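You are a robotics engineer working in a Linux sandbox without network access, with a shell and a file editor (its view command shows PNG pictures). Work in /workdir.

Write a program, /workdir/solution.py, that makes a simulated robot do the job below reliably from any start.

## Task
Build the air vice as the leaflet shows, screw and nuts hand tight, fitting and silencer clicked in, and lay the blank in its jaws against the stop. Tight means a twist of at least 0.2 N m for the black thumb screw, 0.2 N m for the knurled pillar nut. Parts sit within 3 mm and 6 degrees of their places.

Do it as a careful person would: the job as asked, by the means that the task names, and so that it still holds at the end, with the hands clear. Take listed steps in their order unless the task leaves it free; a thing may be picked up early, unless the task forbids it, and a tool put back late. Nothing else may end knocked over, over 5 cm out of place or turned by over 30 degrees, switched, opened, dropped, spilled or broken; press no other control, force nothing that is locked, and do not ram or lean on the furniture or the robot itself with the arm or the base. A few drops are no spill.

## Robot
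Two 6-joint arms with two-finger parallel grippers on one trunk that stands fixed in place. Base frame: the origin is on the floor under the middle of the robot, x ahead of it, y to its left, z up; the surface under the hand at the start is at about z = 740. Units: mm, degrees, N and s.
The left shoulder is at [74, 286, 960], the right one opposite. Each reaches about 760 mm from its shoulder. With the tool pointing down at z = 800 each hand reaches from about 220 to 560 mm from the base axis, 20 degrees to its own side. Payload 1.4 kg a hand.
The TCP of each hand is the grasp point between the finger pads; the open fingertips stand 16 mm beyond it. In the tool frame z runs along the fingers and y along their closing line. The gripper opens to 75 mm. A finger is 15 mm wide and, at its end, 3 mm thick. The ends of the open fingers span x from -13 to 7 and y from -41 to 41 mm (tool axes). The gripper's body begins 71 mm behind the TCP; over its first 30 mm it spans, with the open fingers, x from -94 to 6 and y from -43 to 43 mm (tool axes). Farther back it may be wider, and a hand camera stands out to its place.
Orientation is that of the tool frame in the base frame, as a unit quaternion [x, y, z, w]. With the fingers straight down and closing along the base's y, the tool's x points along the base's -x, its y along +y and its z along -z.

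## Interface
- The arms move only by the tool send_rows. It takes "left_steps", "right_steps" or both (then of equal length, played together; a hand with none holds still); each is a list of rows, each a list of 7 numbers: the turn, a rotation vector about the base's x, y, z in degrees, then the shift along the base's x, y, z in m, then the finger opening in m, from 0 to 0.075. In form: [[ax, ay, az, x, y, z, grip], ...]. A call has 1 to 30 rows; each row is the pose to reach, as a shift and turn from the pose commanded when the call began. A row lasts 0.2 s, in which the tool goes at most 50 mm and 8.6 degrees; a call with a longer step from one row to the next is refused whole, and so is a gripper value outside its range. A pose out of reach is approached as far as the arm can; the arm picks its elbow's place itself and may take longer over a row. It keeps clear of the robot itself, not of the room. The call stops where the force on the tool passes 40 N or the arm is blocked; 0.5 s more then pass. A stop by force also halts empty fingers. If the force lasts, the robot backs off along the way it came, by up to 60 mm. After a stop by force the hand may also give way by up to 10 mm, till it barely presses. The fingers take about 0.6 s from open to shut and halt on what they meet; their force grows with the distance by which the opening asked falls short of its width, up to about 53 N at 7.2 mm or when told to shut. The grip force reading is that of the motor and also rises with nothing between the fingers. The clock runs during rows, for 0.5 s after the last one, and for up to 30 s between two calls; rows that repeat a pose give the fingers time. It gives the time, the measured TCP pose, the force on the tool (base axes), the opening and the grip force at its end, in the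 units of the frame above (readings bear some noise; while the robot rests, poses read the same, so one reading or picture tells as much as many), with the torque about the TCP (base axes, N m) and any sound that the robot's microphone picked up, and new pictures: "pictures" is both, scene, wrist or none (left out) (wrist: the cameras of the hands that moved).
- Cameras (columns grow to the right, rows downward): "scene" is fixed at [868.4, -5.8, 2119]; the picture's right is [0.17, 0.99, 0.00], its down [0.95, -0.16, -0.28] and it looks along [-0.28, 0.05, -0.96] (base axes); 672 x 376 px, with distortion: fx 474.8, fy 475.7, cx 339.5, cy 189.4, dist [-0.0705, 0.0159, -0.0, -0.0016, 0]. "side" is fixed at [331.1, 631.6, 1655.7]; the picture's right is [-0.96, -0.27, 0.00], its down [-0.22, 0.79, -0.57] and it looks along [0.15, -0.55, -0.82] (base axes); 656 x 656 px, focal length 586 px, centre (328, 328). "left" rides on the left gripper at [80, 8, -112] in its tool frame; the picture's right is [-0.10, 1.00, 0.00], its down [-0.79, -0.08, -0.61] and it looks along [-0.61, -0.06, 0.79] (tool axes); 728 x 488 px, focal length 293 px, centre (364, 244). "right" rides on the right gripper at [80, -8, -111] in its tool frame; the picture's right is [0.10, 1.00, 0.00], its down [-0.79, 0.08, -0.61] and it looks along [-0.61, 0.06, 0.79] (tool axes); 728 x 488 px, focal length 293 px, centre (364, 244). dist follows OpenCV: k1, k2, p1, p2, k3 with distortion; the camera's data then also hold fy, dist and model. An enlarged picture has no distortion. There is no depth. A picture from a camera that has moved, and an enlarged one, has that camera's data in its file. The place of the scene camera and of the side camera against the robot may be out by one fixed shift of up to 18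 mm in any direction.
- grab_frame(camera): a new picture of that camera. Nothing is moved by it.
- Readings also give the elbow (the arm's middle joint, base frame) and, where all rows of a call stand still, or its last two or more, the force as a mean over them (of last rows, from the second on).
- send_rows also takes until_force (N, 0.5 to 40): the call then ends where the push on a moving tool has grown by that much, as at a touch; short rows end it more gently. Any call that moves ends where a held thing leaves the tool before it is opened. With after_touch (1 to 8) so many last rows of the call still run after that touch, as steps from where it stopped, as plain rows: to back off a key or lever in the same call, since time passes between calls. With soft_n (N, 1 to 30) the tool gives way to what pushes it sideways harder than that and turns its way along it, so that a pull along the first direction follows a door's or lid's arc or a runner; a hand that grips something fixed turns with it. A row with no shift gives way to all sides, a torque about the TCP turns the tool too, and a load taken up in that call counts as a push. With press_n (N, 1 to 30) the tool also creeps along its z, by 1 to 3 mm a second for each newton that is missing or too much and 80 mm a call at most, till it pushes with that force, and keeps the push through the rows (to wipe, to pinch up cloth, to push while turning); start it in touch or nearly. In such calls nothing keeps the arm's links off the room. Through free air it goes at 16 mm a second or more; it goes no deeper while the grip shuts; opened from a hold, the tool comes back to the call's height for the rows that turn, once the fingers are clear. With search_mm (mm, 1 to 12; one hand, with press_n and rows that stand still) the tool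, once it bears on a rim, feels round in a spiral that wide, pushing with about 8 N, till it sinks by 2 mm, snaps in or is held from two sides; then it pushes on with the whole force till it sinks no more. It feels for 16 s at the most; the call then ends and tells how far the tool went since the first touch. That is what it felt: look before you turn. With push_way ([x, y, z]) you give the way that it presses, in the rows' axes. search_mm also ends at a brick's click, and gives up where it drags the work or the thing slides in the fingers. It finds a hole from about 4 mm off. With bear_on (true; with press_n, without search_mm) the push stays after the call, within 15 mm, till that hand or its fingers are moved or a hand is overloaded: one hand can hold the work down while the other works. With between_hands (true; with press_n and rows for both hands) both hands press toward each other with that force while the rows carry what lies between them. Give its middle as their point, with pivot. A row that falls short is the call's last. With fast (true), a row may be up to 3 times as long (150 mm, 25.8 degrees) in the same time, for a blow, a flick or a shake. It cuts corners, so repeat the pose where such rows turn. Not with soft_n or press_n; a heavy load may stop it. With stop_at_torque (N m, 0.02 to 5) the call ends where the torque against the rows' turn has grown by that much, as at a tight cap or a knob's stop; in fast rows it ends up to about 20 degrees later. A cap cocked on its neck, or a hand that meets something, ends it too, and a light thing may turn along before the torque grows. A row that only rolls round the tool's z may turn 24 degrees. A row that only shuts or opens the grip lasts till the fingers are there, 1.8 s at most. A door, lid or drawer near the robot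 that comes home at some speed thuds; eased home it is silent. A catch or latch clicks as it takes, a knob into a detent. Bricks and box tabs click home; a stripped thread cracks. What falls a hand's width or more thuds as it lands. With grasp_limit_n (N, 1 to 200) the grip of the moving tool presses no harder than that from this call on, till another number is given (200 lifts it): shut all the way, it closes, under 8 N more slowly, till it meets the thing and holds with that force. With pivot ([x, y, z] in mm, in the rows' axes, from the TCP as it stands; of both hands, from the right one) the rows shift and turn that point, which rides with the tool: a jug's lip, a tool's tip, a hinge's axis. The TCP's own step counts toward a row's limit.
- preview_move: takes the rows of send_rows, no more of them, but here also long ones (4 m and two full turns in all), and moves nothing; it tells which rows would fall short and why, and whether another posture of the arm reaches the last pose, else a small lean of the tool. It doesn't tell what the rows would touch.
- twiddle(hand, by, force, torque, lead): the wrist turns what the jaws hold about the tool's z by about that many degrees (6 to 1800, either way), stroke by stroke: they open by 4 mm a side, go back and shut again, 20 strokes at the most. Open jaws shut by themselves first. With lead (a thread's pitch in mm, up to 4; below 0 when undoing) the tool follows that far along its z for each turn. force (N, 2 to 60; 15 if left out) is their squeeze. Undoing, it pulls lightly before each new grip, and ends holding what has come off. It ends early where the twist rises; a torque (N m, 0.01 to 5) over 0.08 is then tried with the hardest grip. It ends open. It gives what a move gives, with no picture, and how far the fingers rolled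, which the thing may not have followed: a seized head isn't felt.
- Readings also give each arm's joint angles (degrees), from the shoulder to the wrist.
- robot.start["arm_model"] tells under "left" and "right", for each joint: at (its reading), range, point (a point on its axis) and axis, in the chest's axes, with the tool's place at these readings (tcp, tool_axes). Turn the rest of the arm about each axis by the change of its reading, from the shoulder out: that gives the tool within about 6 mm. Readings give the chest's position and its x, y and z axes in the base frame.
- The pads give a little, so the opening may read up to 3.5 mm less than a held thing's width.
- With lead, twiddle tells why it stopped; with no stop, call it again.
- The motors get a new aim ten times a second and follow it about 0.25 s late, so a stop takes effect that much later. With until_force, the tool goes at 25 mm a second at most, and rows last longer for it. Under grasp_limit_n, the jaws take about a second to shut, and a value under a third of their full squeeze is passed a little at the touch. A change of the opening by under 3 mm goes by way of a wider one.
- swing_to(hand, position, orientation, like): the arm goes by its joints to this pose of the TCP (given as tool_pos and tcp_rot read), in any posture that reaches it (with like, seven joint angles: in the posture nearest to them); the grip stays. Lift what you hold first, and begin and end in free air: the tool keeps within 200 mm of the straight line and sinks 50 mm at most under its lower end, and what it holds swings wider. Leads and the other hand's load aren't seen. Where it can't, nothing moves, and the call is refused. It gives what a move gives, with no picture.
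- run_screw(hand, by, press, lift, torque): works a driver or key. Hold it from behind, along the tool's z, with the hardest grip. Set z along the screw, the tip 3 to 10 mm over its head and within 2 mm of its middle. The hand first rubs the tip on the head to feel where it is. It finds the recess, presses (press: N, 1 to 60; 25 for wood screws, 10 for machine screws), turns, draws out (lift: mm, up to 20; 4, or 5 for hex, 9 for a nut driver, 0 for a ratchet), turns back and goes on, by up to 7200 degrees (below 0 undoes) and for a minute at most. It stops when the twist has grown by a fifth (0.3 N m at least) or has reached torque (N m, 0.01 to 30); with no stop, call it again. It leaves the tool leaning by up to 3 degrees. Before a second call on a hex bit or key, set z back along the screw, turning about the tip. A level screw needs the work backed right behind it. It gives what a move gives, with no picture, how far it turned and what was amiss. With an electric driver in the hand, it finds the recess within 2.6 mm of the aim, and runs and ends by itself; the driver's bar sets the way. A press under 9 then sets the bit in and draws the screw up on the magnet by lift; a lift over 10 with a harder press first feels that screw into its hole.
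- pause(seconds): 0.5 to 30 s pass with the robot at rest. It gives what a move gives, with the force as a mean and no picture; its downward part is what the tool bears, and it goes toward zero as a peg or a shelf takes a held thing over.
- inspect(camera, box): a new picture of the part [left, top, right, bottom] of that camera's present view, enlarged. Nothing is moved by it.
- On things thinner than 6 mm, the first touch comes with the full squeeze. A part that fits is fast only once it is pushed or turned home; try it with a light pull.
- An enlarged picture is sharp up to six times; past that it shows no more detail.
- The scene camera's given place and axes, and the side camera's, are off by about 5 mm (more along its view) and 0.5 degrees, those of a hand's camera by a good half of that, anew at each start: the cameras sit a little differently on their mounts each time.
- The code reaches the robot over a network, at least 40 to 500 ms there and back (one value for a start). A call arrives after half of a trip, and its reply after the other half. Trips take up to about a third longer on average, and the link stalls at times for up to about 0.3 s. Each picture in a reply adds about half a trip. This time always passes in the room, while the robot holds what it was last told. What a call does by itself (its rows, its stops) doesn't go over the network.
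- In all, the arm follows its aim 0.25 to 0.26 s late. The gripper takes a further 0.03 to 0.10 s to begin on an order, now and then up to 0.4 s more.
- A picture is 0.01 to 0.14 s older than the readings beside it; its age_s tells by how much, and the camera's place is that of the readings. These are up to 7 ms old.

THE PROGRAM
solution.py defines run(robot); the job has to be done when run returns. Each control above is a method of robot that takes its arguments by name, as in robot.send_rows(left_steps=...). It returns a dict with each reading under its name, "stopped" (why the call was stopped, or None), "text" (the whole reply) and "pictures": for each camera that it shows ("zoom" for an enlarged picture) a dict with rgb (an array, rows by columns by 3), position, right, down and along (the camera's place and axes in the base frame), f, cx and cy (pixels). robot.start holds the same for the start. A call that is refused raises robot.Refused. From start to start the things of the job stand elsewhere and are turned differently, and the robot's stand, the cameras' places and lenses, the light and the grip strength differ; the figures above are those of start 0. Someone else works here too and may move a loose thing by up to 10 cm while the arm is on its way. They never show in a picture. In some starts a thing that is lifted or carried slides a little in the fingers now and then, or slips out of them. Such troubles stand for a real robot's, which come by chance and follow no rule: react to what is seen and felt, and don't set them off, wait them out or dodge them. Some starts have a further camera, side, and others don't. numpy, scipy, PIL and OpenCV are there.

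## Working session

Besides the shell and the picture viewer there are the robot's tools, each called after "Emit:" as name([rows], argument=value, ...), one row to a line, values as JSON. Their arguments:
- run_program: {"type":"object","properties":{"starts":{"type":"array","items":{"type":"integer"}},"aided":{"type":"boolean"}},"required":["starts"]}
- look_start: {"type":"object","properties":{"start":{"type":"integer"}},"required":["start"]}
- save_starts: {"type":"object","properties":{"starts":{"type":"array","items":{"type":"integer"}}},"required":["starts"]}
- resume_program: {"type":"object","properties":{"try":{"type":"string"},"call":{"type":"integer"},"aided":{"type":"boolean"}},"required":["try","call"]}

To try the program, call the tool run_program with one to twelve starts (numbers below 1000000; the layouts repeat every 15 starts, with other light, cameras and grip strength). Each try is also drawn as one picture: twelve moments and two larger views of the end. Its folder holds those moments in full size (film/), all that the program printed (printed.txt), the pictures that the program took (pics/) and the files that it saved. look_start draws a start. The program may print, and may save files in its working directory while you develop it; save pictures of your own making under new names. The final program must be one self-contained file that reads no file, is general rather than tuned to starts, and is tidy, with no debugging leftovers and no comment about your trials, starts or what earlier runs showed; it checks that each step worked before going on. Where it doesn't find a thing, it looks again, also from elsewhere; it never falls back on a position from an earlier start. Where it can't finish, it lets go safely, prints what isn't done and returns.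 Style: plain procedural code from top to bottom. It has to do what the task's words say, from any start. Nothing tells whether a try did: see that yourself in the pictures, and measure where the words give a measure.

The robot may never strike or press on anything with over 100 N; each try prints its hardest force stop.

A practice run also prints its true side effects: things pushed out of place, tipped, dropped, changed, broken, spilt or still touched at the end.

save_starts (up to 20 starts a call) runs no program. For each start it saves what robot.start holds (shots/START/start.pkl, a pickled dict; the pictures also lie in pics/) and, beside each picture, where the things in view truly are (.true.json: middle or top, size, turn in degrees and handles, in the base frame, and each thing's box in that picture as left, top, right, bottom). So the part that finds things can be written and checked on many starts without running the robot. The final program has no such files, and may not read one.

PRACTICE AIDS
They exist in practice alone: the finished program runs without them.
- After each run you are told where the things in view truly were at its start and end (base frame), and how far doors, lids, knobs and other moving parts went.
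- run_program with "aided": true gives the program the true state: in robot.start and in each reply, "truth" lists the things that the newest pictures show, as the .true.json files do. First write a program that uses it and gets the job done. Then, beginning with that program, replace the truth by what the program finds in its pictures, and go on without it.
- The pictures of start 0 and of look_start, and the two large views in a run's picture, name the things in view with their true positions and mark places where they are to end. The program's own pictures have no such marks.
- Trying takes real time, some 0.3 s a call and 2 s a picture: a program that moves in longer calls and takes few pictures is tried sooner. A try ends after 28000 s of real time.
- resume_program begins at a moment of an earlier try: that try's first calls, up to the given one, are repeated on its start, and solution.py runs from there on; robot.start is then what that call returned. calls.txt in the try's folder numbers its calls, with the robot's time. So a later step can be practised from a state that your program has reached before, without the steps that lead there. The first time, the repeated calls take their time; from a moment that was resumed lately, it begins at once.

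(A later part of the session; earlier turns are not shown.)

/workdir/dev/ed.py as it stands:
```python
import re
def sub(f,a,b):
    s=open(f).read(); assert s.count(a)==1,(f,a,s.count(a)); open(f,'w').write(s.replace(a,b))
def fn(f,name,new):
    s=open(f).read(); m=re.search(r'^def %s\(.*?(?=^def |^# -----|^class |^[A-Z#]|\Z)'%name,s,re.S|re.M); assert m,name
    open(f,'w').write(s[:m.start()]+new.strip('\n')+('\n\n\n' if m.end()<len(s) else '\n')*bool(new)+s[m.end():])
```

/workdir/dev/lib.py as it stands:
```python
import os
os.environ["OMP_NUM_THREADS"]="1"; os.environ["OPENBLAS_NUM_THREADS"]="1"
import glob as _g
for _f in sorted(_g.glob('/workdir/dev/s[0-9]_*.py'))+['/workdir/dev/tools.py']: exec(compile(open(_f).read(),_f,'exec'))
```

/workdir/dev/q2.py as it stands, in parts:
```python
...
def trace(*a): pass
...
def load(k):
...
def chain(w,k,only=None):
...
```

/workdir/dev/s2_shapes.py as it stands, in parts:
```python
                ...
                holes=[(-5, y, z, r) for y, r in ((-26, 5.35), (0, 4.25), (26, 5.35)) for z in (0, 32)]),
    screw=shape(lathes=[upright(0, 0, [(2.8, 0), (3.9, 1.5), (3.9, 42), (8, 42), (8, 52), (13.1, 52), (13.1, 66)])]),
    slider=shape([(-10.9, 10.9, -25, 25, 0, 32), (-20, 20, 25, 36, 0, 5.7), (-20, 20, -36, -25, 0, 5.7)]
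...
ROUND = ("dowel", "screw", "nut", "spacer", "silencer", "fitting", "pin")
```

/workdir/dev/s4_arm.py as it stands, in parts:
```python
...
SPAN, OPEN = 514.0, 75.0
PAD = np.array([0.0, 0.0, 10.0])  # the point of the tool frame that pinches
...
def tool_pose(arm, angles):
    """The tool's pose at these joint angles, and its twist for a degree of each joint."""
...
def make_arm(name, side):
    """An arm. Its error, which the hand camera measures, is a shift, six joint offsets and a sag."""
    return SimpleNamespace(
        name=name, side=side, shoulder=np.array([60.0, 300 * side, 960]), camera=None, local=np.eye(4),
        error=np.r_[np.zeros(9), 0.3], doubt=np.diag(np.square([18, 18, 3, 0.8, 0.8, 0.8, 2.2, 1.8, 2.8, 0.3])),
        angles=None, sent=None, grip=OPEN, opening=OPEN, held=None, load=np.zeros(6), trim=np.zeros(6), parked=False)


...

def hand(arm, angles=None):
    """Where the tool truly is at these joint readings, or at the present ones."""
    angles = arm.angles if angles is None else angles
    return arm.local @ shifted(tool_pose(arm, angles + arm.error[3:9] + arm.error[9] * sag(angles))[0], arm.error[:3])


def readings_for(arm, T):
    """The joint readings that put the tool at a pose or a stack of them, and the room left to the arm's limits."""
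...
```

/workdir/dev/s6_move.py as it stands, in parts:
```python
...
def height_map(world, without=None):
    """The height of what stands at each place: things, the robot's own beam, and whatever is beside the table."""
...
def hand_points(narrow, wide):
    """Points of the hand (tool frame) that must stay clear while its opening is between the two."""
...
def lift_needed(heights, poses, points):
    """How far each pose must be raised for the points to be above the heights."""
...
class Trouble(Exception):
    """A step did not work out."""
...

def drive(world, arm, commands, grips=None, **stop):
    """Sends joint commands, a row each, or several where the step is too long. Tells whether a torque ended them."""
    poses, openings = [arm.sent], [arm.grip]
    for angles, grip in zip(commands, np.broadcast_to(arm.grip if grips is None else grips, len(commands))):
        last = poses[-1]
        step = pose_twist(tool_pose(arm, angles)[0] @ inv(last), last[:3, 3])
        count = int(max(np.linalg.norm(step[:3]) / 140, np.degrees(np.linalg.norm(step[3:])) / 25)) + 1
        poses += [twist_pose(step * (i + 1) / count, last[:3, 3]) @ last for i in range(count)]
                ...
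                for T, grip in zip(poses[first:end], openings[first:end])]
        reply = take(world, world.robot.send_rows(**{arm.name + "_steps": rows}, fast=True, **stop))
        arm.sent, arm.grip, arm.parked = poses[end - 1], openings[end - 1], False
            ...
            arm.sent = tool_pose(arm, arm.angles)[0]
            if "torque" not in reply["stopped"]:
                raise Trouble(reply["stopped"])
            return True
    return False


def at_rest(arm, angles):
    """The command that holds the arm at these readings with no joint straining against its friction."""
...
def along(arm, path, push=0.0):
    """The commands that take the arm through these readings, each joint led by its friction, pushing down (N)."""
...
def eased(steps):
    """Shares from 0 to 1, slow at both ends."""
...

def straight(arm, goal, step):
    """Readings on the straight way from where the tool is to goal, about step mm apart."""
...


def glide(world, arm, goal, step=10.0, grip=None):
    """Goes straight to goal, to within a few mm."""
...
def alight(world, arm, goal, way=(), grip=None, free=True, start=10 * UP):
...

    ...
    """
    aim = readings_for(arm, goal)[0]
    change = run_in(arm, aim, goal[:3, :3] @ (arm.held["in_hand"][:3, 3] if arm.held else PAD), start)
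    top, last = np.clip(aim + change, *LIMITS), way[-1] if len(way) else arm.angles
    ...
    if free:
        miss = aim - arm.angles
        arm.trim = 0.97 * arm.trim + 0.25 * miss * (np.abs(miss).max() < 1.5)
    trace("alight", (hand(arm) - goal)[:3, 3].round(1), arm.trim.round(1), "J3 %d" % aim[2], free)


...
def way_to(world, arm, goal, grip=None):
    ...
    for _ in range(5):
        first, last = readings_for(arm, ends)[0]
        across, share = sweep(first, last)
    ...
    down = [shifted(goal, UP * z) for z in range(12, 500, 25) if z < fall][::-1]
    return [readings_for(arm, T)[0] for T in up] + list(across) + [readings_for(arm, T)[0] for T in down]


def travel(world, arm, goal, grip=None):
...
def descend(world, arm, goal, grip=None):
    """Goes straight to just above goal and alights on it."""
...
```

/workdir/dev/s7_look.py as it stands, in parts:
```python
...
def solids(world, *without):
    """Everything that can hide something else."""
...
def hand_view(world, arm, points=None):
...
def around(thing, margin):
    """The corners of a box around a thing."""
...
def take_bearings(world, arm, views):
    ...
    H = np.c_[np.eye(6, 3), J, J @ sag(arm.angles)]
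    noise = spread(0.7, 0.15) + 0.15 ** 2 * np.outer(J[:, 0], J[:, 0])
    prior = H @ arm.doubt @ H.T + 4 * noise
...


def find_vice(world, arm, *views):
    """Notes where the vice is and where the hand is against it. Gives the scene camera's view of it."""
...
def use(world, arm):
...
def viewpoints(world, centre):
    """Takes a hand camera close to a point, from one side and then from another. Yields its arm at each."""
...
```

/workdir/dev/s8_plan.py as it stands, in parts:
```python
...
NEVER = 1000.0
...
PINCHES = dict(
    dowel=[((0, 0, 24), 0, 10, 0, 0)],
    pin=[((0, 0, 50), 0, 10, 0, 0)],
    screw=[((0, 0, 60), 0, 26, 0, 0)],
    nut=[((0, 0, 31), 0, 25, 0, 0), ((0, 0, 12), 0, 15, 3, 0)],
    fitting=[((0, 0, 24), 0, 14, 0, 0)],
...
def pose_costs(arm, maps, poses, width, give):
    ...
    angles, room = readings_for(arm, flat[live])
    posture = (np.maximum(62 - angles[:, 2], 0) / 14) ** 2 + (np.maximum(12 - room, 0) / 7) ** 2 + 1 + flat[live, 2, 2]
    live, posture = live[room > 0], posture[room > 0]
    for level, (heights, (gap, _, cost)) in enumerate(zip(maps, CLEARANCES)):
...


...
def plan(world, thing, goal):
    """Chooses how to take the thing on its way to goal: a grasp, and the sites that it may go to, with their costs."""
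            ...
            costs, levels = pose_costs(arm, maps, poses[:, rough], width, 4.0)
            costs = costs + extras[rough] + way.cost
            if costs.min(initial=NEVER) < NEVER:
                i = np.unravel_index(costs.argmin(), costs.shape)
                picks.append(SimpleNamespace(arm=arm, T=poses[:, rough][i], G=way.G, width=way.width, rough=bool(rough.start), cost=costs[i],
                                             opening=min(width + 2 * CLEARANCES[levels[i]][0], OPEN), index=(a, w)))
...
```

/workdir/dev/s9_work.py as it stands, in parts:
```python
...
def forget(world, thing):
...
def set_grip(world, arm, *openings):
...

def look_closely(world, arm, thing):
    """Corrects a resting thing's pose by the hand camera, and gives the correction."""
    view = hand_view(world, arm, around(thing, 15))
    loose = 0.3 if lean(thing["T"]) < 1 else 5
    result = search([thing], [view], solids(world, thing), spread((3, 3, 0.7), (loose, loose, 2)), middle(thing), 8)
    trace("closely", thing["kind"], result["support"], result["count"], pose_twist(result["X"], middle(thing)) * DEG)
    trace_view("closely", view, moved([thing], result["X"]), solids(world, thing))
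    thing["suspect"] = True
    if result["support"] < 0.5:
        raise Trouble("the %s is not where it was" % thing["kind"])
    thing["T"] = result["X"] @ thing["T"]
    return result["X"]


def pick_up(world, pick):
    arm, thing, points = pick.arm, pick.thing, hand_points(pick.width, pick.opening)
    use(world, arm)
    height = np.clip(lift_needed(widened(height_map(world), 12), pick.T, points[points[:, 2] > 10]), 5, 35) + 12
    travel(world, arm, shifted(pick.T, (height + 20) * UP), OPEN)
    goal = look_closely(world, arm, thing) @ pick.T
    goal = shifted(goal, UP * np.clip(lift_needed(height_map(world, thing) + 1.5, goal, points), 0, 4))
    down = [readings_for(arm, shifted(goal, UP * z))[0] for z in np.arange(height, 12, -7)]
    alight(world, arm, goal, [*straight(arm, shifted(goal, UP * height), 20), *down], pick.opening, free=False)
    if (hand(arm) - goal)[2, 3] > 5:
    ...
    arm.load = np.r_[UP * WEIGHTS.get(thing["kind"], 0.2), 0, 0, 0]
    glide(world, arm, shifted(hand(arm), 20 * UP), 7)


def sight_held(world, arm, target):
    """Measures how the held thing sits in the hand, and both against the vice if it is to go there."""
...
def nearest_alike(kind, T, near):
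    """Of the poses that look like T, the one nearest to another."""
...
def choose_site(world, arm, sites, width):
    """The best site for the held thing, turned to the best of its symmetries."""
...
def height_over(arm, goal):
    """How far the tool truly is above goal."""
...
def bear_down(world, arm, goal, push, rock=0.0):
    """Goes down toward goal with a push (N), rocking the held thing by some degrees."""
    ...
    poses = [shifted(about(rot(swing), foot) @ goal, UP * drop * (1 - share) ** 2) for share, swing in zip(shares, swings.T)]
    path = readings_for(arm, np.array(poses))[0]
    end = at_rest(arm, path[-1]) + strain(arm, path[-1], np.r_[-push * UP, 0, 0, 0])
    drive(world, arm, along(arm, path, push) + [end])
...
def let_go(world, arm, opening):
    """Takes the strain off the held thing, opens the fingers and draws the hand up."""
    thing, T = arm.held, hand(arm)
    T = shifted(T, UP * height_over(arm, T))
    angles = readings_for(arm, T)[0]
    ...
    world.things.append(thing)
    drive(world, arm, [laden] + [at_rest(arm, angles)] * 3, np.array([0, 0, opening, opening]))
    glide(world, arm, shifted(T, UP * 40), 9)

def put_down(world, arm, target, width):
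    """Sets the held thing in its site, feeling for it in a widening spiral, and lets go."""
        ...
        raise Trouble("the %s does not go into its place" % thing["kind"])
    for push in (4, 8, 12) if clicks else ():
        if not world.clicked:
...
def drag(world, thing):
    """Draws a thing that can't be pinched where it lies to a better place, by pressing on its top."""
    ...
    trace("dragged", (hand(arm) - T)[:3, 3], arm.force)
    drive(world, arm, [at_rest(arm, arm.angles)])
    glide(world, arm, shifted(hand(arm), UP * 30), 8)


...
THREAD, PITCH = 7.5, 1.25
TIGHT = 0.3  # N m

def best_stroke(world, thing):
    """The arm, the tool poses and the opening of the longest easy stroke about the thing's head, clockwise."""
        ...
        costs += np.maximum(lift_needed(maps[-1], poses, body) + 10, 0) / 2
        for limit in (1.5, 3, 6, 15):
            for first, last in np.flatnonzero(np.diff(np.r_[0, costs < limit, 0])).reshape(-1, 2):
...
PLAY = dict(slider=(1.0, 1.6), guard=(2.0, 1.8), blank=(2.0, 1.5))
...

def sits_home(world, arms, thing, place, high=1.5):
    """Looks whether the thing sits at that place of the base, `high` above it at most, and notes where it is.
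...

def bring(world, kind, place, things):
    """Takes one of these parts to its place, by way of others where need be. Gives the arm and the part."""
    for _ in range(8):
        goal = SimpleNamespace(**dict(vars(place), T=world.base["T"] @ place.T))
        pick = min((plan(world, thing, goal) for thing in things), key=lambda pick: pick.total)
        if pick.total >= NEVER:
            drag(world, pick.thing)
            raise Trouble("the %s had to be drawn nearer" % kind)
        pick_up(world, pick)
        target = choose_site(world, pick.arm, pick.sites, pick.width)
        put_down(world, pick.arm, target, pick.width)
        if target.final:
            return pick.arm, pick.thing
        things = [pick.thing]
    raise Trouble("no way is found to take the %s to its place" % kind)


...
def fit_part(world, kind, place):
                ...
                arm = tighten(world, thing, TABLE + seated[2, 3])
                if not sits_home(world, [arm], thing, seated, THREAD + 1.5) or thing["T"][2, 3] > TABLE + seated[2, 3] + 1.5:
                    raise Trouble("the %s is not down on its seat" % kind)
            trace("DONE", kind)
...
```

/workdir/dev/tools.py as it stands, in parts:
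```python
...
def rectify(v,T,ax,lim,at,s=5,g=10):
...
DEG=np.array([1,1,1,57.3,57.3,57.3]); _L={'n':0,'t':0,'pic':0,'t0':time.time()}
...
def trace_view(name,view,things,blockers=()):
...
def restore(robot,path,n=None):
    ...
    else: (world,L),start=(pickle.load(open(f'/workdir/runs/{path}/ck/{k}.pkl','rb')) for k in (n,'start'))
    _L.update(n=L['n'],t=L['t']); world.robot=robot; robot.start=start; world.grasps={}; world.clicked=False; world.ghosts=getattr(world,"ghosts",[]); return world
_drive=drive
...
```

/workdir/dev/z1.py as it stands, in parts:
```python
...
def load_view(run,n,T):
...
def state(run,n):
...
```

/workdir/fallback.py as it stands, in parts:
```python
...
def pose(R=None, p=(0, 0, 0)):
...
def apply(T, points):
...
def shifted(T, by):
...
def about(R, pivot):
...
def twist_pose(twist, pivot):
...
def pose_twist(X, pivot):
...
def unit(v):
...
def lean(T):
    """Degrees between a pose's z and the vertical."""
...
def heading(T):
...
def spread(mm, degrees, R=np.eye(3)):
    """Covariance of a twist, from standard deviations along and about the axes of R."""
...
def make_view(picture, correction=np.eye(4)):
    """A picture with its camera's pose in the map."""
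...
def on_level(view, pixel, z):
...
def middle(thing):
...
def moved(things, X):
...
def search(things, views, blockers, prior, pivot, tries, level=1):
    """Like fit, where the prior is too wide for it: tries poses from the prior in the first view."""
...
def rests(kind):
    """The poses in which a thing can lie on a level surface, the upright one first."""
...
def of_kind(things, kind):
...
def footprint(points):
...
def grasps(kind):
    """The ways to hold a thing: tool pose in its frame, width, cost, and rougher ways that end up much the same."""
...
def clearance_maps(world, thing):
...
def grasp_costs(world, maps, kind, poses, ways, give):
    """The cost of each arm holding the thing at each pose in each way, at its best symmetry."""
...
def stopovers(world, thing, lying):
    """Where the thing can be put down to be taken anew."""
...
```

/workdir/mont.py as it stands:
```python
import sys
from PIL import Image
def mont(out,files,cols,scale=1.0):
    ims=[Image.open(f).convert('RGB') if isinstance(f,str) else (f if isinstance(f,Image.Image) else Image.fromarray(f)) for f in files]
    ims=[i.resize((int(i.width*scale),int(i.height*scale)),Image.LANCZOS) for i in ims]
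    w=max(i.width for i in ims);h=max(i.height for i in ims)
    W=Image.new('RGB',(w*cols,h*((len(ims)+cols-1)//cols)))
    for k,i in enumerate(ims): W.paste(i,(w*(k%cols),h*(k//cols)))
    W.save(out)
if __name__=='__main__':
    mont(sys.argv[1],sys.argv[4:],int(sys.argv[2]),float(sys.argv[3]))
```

View /workdir/v/m.png

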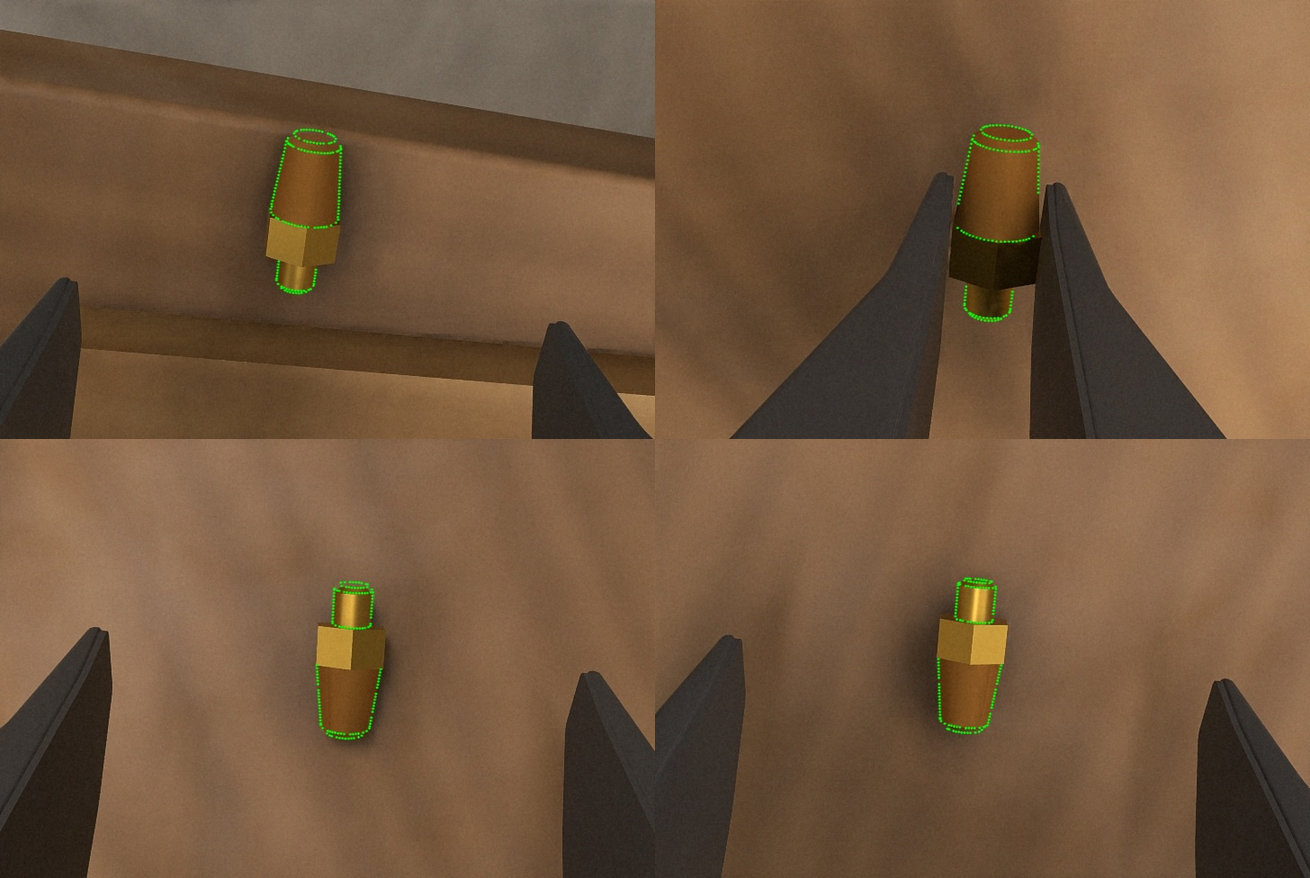

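```bash
cd /workdir/dev; mkdir -p ../bak; cp -r s*.py ../bak/; python3 - <<'E'
from ed import *
f='s6_move.py'
sub(f,'''def drive(world, arm, commands, grips=None, **stop):
    """Sends joint commands, a row each, or several where the step is too long. Tells whether a torque ended them."""''','''def drive(world, arm, commands, grips=None):
    """Sends joint commands, a row each, or several where the step is too long."""''')
sub(f,'fast=True, **stop))','fast=True))')
sub(f,'''            if "torque" not in reply["stopped"]:
                raise Trouble(reply["stopped"])
            return True
    return False
''','''            raise Trouble(reply["stopped"])
''')
fn(f,'straight','''
def reaching(arm, poses):
    """The readings for tool poses. Where the arm can't take one, the tool tips outward about its pinch."""
    angles, room = readings_for(arm, np.reshape(poses, (-1, 4, 4)))
    for i in np.flatnonzero(room < 1):
        pinch = apply(poses[i], PAD)
        axis, tips = unit(np.cross(pinch - arm.shoulder, UP)), np.arange(31)
        tipped, rooms = readings_for(arm, np.array([about(rot(axis * tip), pinch) @ poses[i] for tip in np.radians(tips)]))
        angles[i] = tipped[np.argmax(np.minimum(rooms, 1) - 0.3 * tips)]
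    return angles


def straight(arm, goal, step):
    """Readings on the straight way from where the tool is to goal, about step mm apart."""
    start = hand(arm)
    twist = pose_twist(goal @ inv(start), start[:3, 3])
    shares = eased(max(np.linalg.norm(twist[:3]), 150 * np.linalg.norm(twist[3:])) / step)[1:]
    return reaching(arm, [twist_pose(twist * share, start[:3, 3]) @ start for share in shares])


def note_miss(arm, aim):
    """Corrects what is known of the robot's command by how the arm, at rest in free air, has missed its aim."""
    miss = arm.angles - aim
    twist, usual = tool_pose(arm, aim)[1] @ miss, np.repeat([1.5, 0.012], 3)
    twist = np.clip(twist, -7 * usual, 7 * usual) - 0.65 * np.clip(twist, -usual, usual)
    arm.sent = twist_pose(twist, arm.sent[:3, 3]) @ arm.sent
    arm.trim = 0.97 * arm.trim - 0.1 * miss * (np.abs(miss).max() < 1.5)
''')
sub(f,'''    aim = readings_for(arm, goal)[0]
    change = run_in''','''    aim = reaching(arm, [goal])[0]
    change = run_in''')
sub(f,'''        miss = aim - arm.angles
        arm.trim = 0.97 * arm.trim + 0.25 * miss * (np.abs(miss).max() < 1.5)
    trace("alight", (hand(arm) - goal)[:3, 3].round(1), arm.trim.round(1), "J3 %d" % aim[2], free)''','''        note_miss(arm, aim)
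    trace("alight", (pose_twist(hand(arm) @ inv(goal), apply(goal, PAD)) * DEG).round(1), "J3 %d" % aim[2], free)''')
sub(f,"first, last = readings_for(arm, ends)[0]","first, last = reaching(arm, ends)")
sub(f,"return [readings_for(arm, T)[0] for T in up] + list(across) + [readings_for(arm, T)[0] for T in down]","return [*reaching(arm, up), *across, *reaching(arm, down)]")

f='s4_arm.py'
sub(f,'''def hand(arm, angles=None):''','''def stretch(angles):
    """How far the arm is stretched beyond the postures in which its readings can be relied on: 0, or up to 3."""
    return np.maximum(66 - angles[..., 2], 0) / 12


def hand(arm, angles=None):''')
f='s7_look.py'
sub(f,"noise = spread(0.7, 0.15) + 0.15 ** 2","noise = spread(0.7, 0.15) * max(stretch(arm.angles), 1) ** 3 + 0.15 ** 2")
f='s8_plan.py'
sub(f,"    posture = (np.maximum(62 - angles[:, 2], 0) / 14) ** 2 + (np.maximum(12 - room, 0) / 7) ** 2 + 1 + flat[live, 2, 2]\n","""    tilt = 1 + flat[live, 2, 2]
    posture = stretch(angles) ** 2 + (np.maximum(12 - room, 0) / 7) ** 2 + tilt + (np.maximum(tilt - 0.36, 0) / 0.18) ** 2
""")
sub(f,"""            costs = costs + extras[rough] + way.cost
""","""            costs = costs + extras[rough] + way.cost
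            for T in arm.failures:
                costs += 3 * (np.linalg.norm((poses[:, rough] - T) * (60, 60, 60, 1), axis=(2, 3)) < 45)
""")
sub('s4_arm.py',"trim=np.zeros(6), parked=False)","trim=np.zeros(6), parked=False,\n        failures=[])")
sub('s2_shapes.py',"(13.1, 52), (13.1, 66)","(12.95, 52), (12.95, 66)")

f='s9_work.py'
fn(f,'look_closely','''
def look_closely(world, arm, thing):
    """Corrects a resting thing's place and the hand's height by the hand camera. Gives how the thing has moved."""
    thing["suspect"], upright, height = True, abs(thing["T"][2, 2]) > 0.9998, 2 + 2 * stretch(arm.angles)
    for mm, turn, tries, least in ((3.5, 2, 12, 0.55), (10, 12, 100, 0.6)):
        view, tip = hand_view(world, arm, around(thing, 3 * mm + 5)), 0.4 if upright else 3 + turn / 2
        result = search([thing], [view], solids(world, thing), spread((mm, mm, height), (tip, tip, turn)), middle(thing), tries)
        trace("closely", thing["kind"], result["support"], result["count"], pose_twist(result["X"], middle(thing)) * DEG)
        trace_view("closely", view, moved([thing], result["X"]), solids(world, thing))
        if result["support"] > least:
            level = pose(p=-UP * pose_twist(result["X"], middle(thing))[2])
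            arm.local, thing["T"] = level @ arm.local, level @ result["X"] @ thing["T"]
            return level @ result["X"]
    raise Trouble("the %s is not where it was" % thing["kind"])
''')
sub(f,'''    arm, thing, points = pick.arm, pick.thing, hand_points(pick.width, pick.opening)
    use(world, arm)
''','''    """Takes a thing up. Tells whether it has, or has found it so far off that the grasp must be chosen anew."""
    arm, thing, points = pick.arm, pick.thing, hand_points(pick.width, pick.opening)
    use(world, arm)
    arm.failures.append(pick.T)
''')
sub(f,'''    goal = shifted(goal, UP * np.clip(lift_needed(height_map(world, thing) + 1.5, goal, points), 0, 4))
    down = [readings_for(arm, shifted(goal, UP * z))[0] for z in np.arange(height, 12, -7)]
''','''    if np.linalg.norm((goal - pick.T) * (60, 60, 60, 1)) > 16:
        return False
    rolls = thing["kind"] in ROUND and abs(thing["T"][2, 2]) < 0.5
    goal = shifted(goal, UP * (np.clip(lift_needed(height_map(world, thing) + 1.5, goal, points), 0, 4) - 2 * rolls))
    down = reaching(arm, [shifted(goal, UP * z) for z in np.arange(height, 12, -7)])
''')
sub(f,'''    glide(world, arm, shifted(hand(arm), 20 * UP), 7)
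''','''    glide(world, arm, shifted(hand(arm), 20 * UP), 7)
    arm.failures.pop()
    return True
''')
sub(f,"    path = readings_for(arm, np.array(poses))[0]\n    end","    path = reaching(arm, poses)\n    end")
sub(f,'''    """Takes the strain off the held thing, opens the fingers and draws the hand up."""
    thing, T = arm.held, hand(arm)
''','''    """Takes the strain off the held thing, unless that might unclip it, opens the fingers and draws the hand up."""
    thing, T = arm.held, hand(arm)
''')
sub(f,'''    drive(world, arm, [laden] + [at_rest(arm, angles)] * 3, np.array([0, 0, opening, opening]))
''','''    if world.clicked:
        set_grip(world, arm, opening, opening)
    else:
        drive(world, arm, [laden] + [at_rest(arm, angles)] * 3, np.array([0, 0, opening, opening]))
''')
sub(f,'''    drive(world, arm, [at_rest(arm, arm.angles)])
    glide(world, arm, shifted(hand(arm), UP * 30), 8)
''','''    thing["T"] = shifted(thing["T"], (hand(arm) - T)[:3, 3] * (1, 1, 0))
    drive(world, arm, [at_rest(arm, arm.angles)])
    glide(world, arm, shifted(hand(arm), UP * 30), 8)
    set_grip(world, arm, OPEN, OPEN)
    look_closely(world, arm, thing)
''')
sub(f,"TIGHT = 0.3  # N m","SEATED, TIGHT = 0.25, 0.55  # N m, as read with the joints' friction")
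sub(f,"for limit in (1.5, 3, 6, 15):","for limit in (0.8, 1.5, 3, 6, 15):")
fn(f,'tighten','''
def stroke(world, arm, poses, first, last, grip, push=0.0):
    """Goes through the poses from one index to another, which need not be whole. Gives the last readings aimed at."""
    steps = first + np.r_[eased(abs(last - first) / 3.2)[1:], 1] * (last - first)
    path = np.transpose([np.interp(steps, range(len(poses)), joint) for joint in reaching(arm, poses).T])
    drive(world, arm, along(arm, path, push), grip)
    return path[-1]


def twist_tight(world, arm, poses, opening):
    """Twists a head with a firm grip in small steps, from the stroke's end. Gives where it stops, and whether it is tight."""
    at = max(len(poses) // 2 - 2, 0)
    note_miss(arm, stroke(world, arm, poses, len(poses) - 1, at, opening))
    set_grip(world, arm, 0, 0)
    for step in range(12):
        stroke(world, arm, poses, at, at + 0.5, 0)
        at, torque = at + 0.5, arm.moment[2]
        trace("    twist", step, torque, arm.opening)
        if torque > TIGHT or step > 1 and torque < SEATED:
            break
    set_grip(world, arm, opening, opening)
    return at, torque > TIGHT


def tighten(world, thing, seated):
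    """Runs a screw or nut down its thread to the height `seated` with a light grip, and twists it tight with a firm one."""
    width, left = PINCHES[thing["kind"]][0][2], max(thing.setdefault("left", THREAD), 0)
    thing["T"] = pose(p=(*thing["T"][:2, 3], seated))
    arm, poses, opening = best_stroke(world, thing)
    trace("stroke", arm.name, len(poses) * 5 - 5, "tilt", 180 - lean(poses[0]), opening, left)
    poses, thing["T"] = inv(thing["T"]) @ poses, shifted(thing["T"], UP * left)
    use(world, arm)
    at, last, tight, astray = len(poses) // 2, len(poses) - 1, False, False
    travel(world, arm, shifted(thing["T"] @ poses[at], UP * 30), opening)
    find_vice(world, arm)
    descend(world, arm, thing["T"] @ poses[at])
    while not tight and not astray and left > -THREAD:
        note_miss(arm, stroke(world, arm, thing["T"] @ poses, at, 0, opening))
        trace("  back", (hand(arm) - thing["T"] @ poses[0])[:3, 3].round(1), arm.moment[2])
        stroke(world, arm, thing["T"] @ poses, 0, last, width - 2.5, 1.5)
        at, left = last, left - PITCH * 5 * last / 360
        astray = np.linalg.norm((hand(arm) - thing["T"] @ poses[at])[:2, 3]) > 7
        trace("  turned", left, arm.opening, (hand(arm) - thing["T"] @ poses[at])[:3, 3].round(1), arm.moment[2], arm.force)
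        thing["left"], thing["T"][2, 3] = left, seated + max(left, 0)
        if not astray and (arm.moment[2] > SEATED or left < -1):
            at, tight = twist_tight(world, arm, thing["T"] @ poses, opening)
    set_grip(world, arm, opening)
    glide(world, arm, shifted(hand(arm), UP * 40), 9)
    if not tight:
        raise Trouble("the %s does not come tight" % thing["kind"])
    return arm
''')
fn(f,'sits_home','''
def sits_home(world, arms, thing, place):
    """Looks whether the thing sits at that place of the base, and notes where it is.

    It looks from where the given arms are, and from two other sides before it says no.
    """
    kind, seen = thing["kind"], False
    allowed, thing["home"] = np.array(PLAY.get(kind, (1.6, 1.6))), "left" in thing
    for arm in itertools.chain(arms, viewpoints(world, middle(thing))):
        views = [hand_view(world, arm, around(thing, 15))]
        views.append(find_vice(world, arm, views[0]))
        base = world.base["T"]
        due = dict(thing, T=nearest_alike(kind, base @ place, thing["T"]))
        depths = np.outer(np.linspace(-0.015, 0.015, 7) * (kind in ROUND), middle(due) - views[0]["T"][:3, 3]) @ base[:3, :3]
        for mm, degrees, tries in ((np.r_[allowed * 0.6, 3], 1.5, 6), ((4, 4, 12), 8, 80)):
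            result = search([due], views, solids(world, thing), spread(mm, degrees, base[:3, :3]), middle(due), tries)
            off = pose_twist(inv(base) @ result["X"] @ base, apply(inv(base), middle(due)))
            turned = np.degrees(np.linalg.norm(off[3:5] if kind in ROUND else off[3:]))
            trace("HOME?", kind, result["support"], result["count"], off * DEG)
            trace_view("home", views[0], moved([due], result["X"]), solids(world, thing))
            if result["support"] > 0.58:
                thing["T"], seen = result["X"] @ due["T"], True
                if turned < 4.5 and any((np.abs(miss[:2]) < allowed).all() and miss[2] < 1.5 for miss in off[:3] + depths):
                    thing.update(T=due["T"] if kind in ROUND else thing["T"], home=True, doubt=0.4, suspect=False)
                    return True
                break
    if not seen:
        forget(world, thing)
        raise Trouble("the %s is not to be seen at its place" % kind)
    return False
''')
fn(f,'bring','''
def bring(world, kind, place, things):
    """Takes one of these parts to its place, by way of others where need be. Gives the arm and the part."""
    for _ in range(10):
        goal = SimpleNamespace(**dict(vars(place), T=world.base["T"] @ place.T))
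        pick = min((plan(world, thing, goal) for thing in things), key=lambda pick: pick.total)
        things = [pick.thing]
        if pick.total >= NEVER:
            drag(world, pick.thing)
        elif pick_up(world, pick):
            target = choose_site(world, pick.arm, pick.sites, pick.width)
            put_down(world, pick.arm, target, pick.width)
            if target.final:
                return pick.arm, pick.thing
    raise Trouble("no way is found to take the %s to its place" % kind)
''')
sub(f,'''                if not sits_home(world, [arm], thing, seated, THREAD + 1.5) or thing["T"][2, 3] > TABLE + seated[2, 3] + 1.5:
                    raise Trouble("the %s is not down on its seat" % kind)''','''                if thing["left"] > 0.8 and not sits_home(world, [arm], thing, seated):
                    raise Trouble("the %s has come tight before it is down on its seat" % kind)''')
sub('tools.py','world.ghosts=getattr(world,"ghosts",[]); return world','world.ghosts=getattr(world,"ghosts",[]); [vars(a).setdefault("failures",[]) for a in world.arms]; return world')
E
python3 lint.py; cat q2.py
```

```text
unused {'PLATE'}
from lib import *
def trace(*a): pass
import lib; lib.trace=trace
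def load(k):
    if k in (0,8,11,14):
        n=38 if k==11 else 37
        w=pickle.load(open(f'../runs/031_start{k}/ck/{n}.pkl','rb'))[0]
        D,_=pickle.load(open(f'../runs/031_start{k}/D.pkl','rb'))
        for c,vs in D:
            near=min(w.things,key=lambda t:np.linalg.norm(middle(t)-c)); kind=near['kind'] if k!=8 else 'nut'
            if k==8 or (kind=='silencer' and k!=11):
                if k!=8: forget(w,near)
                t=identify(vs,w.things,[kind],c)
                if k!=8: t['T'][2,3]+=TABLE-around(t,0)[0,2]
                w.things.append(t)
        if k==11:
            t=of_kind(w.things,'fitting')[0]; t['T']=pose(rz(180),(206,-353,TABLE))@resting('fitting',ry(92))
    elif k in (12,13): w=pickle.load(open(sorted(glob.glob(f'../runs/029_start{k}/ck/4?.pkl'))[0],'rb'))[0]
    else:
        things,tb,_=pickle.load(open(f'W{k}.pkl','rb'))
        w=SimpleNamespace(arms=[make_arm('left',1),make_arm('right',-1)],things=things,table=tb,base=things[0])
    w.grasps={}
    for a in w.arms: a.local=np.eye(4)
    return w
def chain(w,k,only=None):
    out=[]
    for kind,place in STEPS:
        goal=SimpleNamespace(**dict(vars(place),T=w.base['T']@place.T)); things=[t for t in of_kind(w.things,kind) if not t.get('home')]; s=kind+':'; t0=time.time()
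        thing=things[0]
        for hop in range(6) if only is None or kind in only else ():
            p=min((plan(w,t,goal) for t in things),key=lambda p:p.total); thing=p.thing; things=[thing]
            if p.total>=NEVER: s+=' NEVER%s'%middle(thing)[:2].round(); break
            forget(w,thing); p.arm.held=thing; thing['in_hand']=inv(p.T)@thing['T']
            if p.rough: thing['in_hand']=about((nearest_alike(kind,inv(p.G),thing['in_hand'])@inv(thing['in_hand']))[:3,:3],PAD)@thing['in_hand']
            t=choose_site(w,p.arm,p.sites,p.width); H=hand_for(p.arm,t.T); p.arm.held=None; thing['T']=t.T; w.things.append(thing)
            s+=' %s%s%.0f/%.0f>%.0f'%(p.arm.name[0],'~'*p.rough,p.cost,180-lean(p.T),180-lean(H))+('=%.0f'%t.cost if t.final else '(%.0f)'%lean(t.T))
            if t.final: break
        thing.update(T=shifted(goal.T,-UP*THREAD*(kind in THREADED)),home=True)
        if only is None or kind in only:
            if kind in THREADED: a,poses,op=best_stroke(w,thing); s+=' S%s%d/%.0f'%(a.name[0],len(poses)*5-5,180-lean(poses[0]))
            out.append(s+(' %.0fs'%(time.time()-t0) if time.time()-t0>8 else ''))
    print(k,'; '.join(out),flush=True)
if __name__=='__main__':
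    only=[a for a in sys.argv[1:] if not a.isdigit()] or None
    for k in [int(a) for a in sys.argv[1:] if a.isdigit()]: chain(load(k),k,only)
```

```bash
cd /workdir/dev; python3 - <<'E'
from ed import *
f='s9_work.py'
sub(f,'''    if np.linalg.norm((goal - pick.T) * (60, 60, 60, 1)) > 16:
        return False''','''    if np.linalg.norm((goal - pick.T) * (60, 60, 60, 1)) > 16:
        arm.failures.pop()
        return False''')
sub(f,'''    for push in (4, 8, 12) if clicks else ():''','''    if not target.entry and height_over(arm, goal) < -1:
        bear_down(world, arm, shifted(goal, -5 * UP), 0)
    for push in (4, 8, 12) if clicks else ():''')
E
cat > q3.py <<'E'
from q2 import *
w=load(11)
for a in w.arms: a.failures=[]
for t in w.things: print(t['kind'],middle(t).round(),round(lean(t['T'])),round(heading(t['T'])),end='; ')
print(w.table.min(0),w.table.max(0),[a.error[:3] for a in w.arms])
h=height_map(w); im=np.uint8(np.clip((h-TABLE)*3+30,0,255)); im[footprint(w.table)==0]//=2
cv2.imwrite('../v/h.png',cv2.resize(im[80:400,150:850][::-1,::-1],None,fx=1.6,fy=1.6))
E
python3 q3.py; ls ../runs/031_start11/o | head
```

```text
base [392. -98. 766.] 0 -90; leaflet [739. -60. 880.] 0 -1; rack [ 293. -388.  755.] 1 -87; blank [ 545. -496.  749.] 1 -151; guard [ 600. -399.  758.] 0 -2; fixed [259. 211. 756.] 0 -8; keeper [538. 250. 745.] 0 -27; cylinder [ 460. -376.  761.] 0 -90; keeper [534.  36. 745.] 0 -110; soft [498. 118. 760.] 1 -44; slider [351. 315. 756.] 0 -158; soft [321.  92. 760.] 0 162; nut [ 317. -329.  774.] 0 0; screw [ 376. -526.  773.] 0 8; nut [ 320. -383.  774.] 0 0; nut [ 360. -440.  758.] 0 0; pin [ 263. -368.  777.] 0 0; spacer [ 327. -500.  763.] 0 0; dowel [ 467. -470.  755.] 0 0; nut [ 273. -200.  756.] 179 -179; silencer [ 268. -459.  764.]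 0 0; dowel [ 520. -261.  755.] 0 0; fitting [ 206. -353.  748.] 92 0; [ 188. -758.  740.] [898. 558. 740.] [array([18.46,  3.04,  0.35]), array([ 8.93, -0.21,  0.95])]
0014_1_survey.jpg
```

Emit:
look_start(start=11)

```text
time_s: 0.0
left_tool_pos: [315.2, 346.2, 959.3]
left_tcp_rot: [-0.005, 1.0, 0.002, -0.009]
left_force: [-0.4, -0.3, -0.1]
left_moment: [0.0, 0.02, -0.02]
left_opening: 75.0
left_finger_force: 0.0
left_joint angles: [-8.7, 7.8, 0.0, 101.1, 72.1, 90.3, -8.0]
left_elbow: [115.1, 308.0, 1221.8]
right_tool_pos: [292.0, -377.4, 1009.3]
right_tcp_rot: [-0.006, 1.0, 0.003, 0.002]
right_force: [0.2, -0.5, 0.3]
right_moment: [0.0, -0.02, 0.0]
right_opening: 75.0
right_finger_force: 0.1
right_joint angles: [-15.7, 3.3, 0.0, 94.5, 82.1, 89.7, -16.5]
right_elbow: [94.1, -308.9, 1224.1]
chest position: [0.2, 0.1, 960.0]
chest axes: [[1.0, 0.0, 0.0], [0.0, 1.0, 0.0], [0.0, 0.0, 1.0]]
pictures: runs/034_start11/pics/000_scene.png, runs/034_start11/pics/000_right.png, runs/034_start11/pics/000_left.png, runs/034_start11/pics/000_side.png
```

```bash
cd /workdir; python3 mont.py v/m.png 2 1 runs/034_start11/pics/000_right.png runs/034_start11/pics/000_side.png
```

```text
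(no output)
```

View /workdir/v/m.png

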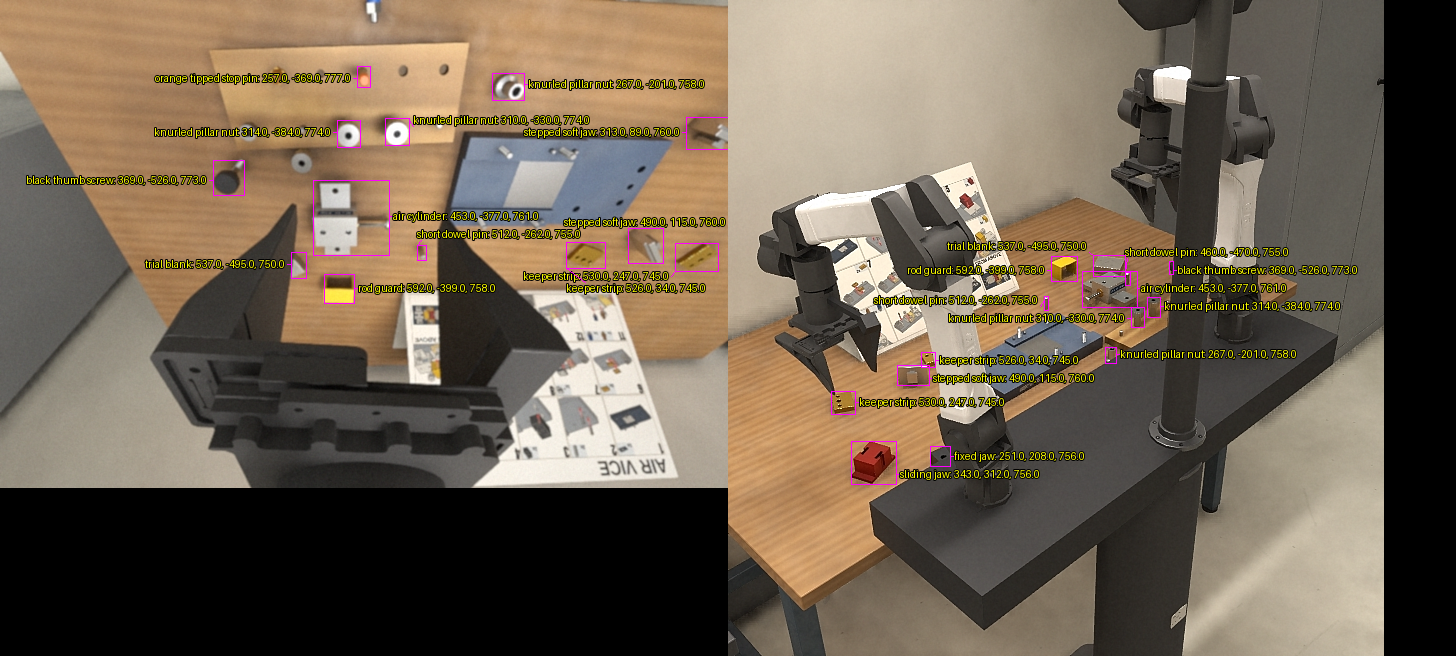

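```bash
cd /workdir/dev; cat > q3.py <<'E'
from q2 import *
from PIL import Image
j=json.load(open('../runs/034_start11/pics/000_side.json')); j['rgb']=np.array(Image.open('../runs/034_start11/pics/000_side.png').convert('RGB')); v=make_view(j)
for z in (880,895,910): print(z,[on_level(v,np.array(p)-(728,0),z)[:2].round() for p in ((872,503),(957,590),(1336,338),(1205,435))])
w=load(11)
for a in w.arms: a.failures=[]
for kind,step in (('fitting',16),('nut',8)):
    t=max(of_kind(w.things,kind),key=lambda t:lean(t['T'])); maps=clearance_maps(w,t); ways=grasps(kind)
    tl=np.array([round(np.degrees(np.arctan2(wy.G[0,2],-wy.G[2,2]))) for wy in ways])
    c=grasp_costs(w,maps,kind,[t['T']],ways,4)[:,0]; print(kind,'ways',tl.min(),tl.max(),len(tl),tl[::3]); print('pick',[(a,int(b)) for a,b in zip(tl.tolist(),c.min(0)) if b<100][::2])
    c=grasp_costs(w,maps,kind,[w.base['T']@STEPS[step][1].T],ways,3)[:,0]; print('goal',[(a,int(b)) for a,b in zip(tl.tolist(),c.min(0)) if b<100][::2])
    s=stopovers(w,t,True); print(len(s),[round(lean(r)) for r in rests(kind)],{round(lean(x.T)) for x in s})
E
python3 q3.py
```

```text
880 [array([146., 442.]), array([-57., 459.]), array([ -89., -393.]), array([-90.,  -4.])]
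895 [array([132., 451.]), array([-68., 467.]), array([ -99., -370.]), array([-100.,   12.])]
910 [array([117., 459.]), array([-79., 475.]), array([-110., -347.]), array([-111.,   28.])]
fitting ways -180 175 72 [-180 -165 -150 -135 -120 -105  -90  -75  -60  -45  -30  -15    0   15   30   45   60   75   90  105  120  135  150  165]
pick []
goal [(-70, 3), (-60, 1), (-50, 0), (-40, 0), (-30, 0), (-20, 0), (-10, 0), (0, 0), (10, 0), (20, 0), (30, 0), (40, 0), (50, 0), (60, 1), (70, 3)]
282 [0, 94, 180] {0, 180, 94}
nut ways -180 175 110 [-180 -165 -150 -135 -120 -105  -90  -75  -60  -45  -30  -15    0   15   30   45   60   75   90  105  120  135  150  165 -180 -165 -150 -135 -120 -105  -90  -75  110  125  140  155  170]
pick [(-180, 3), (-170, 3), (-160, 3), (-150, 3), (-140, 3), (-130, 3), (135, 6), (145, 3), (155, 3), (165, 3), (175, 3)]
goal [(-60, 1), (-50, 0), (-40, 0), (-30, 0), (-20, 0), (-10, 0), (0, 0), (10, 0), (20, 0), (30, 0), (40, 0), (50, 0), (60, 1), (70, 3)]
280 [0, 78, 180] {0, 180, 78}
```

```bash
cd /workdir/dev; cat > z2.py <<'E'
from z1 import *
ims=[]
for run in ('032_start17','032_start29','032_start22'):
    w=state(run,100); v=load_view(run,3,w.cameras['scene']); sh=np.mean([a.error[:3] for a in w.arms],0); print(sh)
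    im=rectify(v,pose(p=sh),(1,0),(-600,600,-150,250),893,1.1,50); ims.append(np.uint8((im/255)**.6*255))
cv2.imwrite('../v/m.png',np.vstack(ims[:2])[...,::-1])
E
python3 z2.py
```

```text
[-4.19  7.03  0.15]
[-10.94   1.69   0.1 ]
[-36.43   4.23  -0.21]
```

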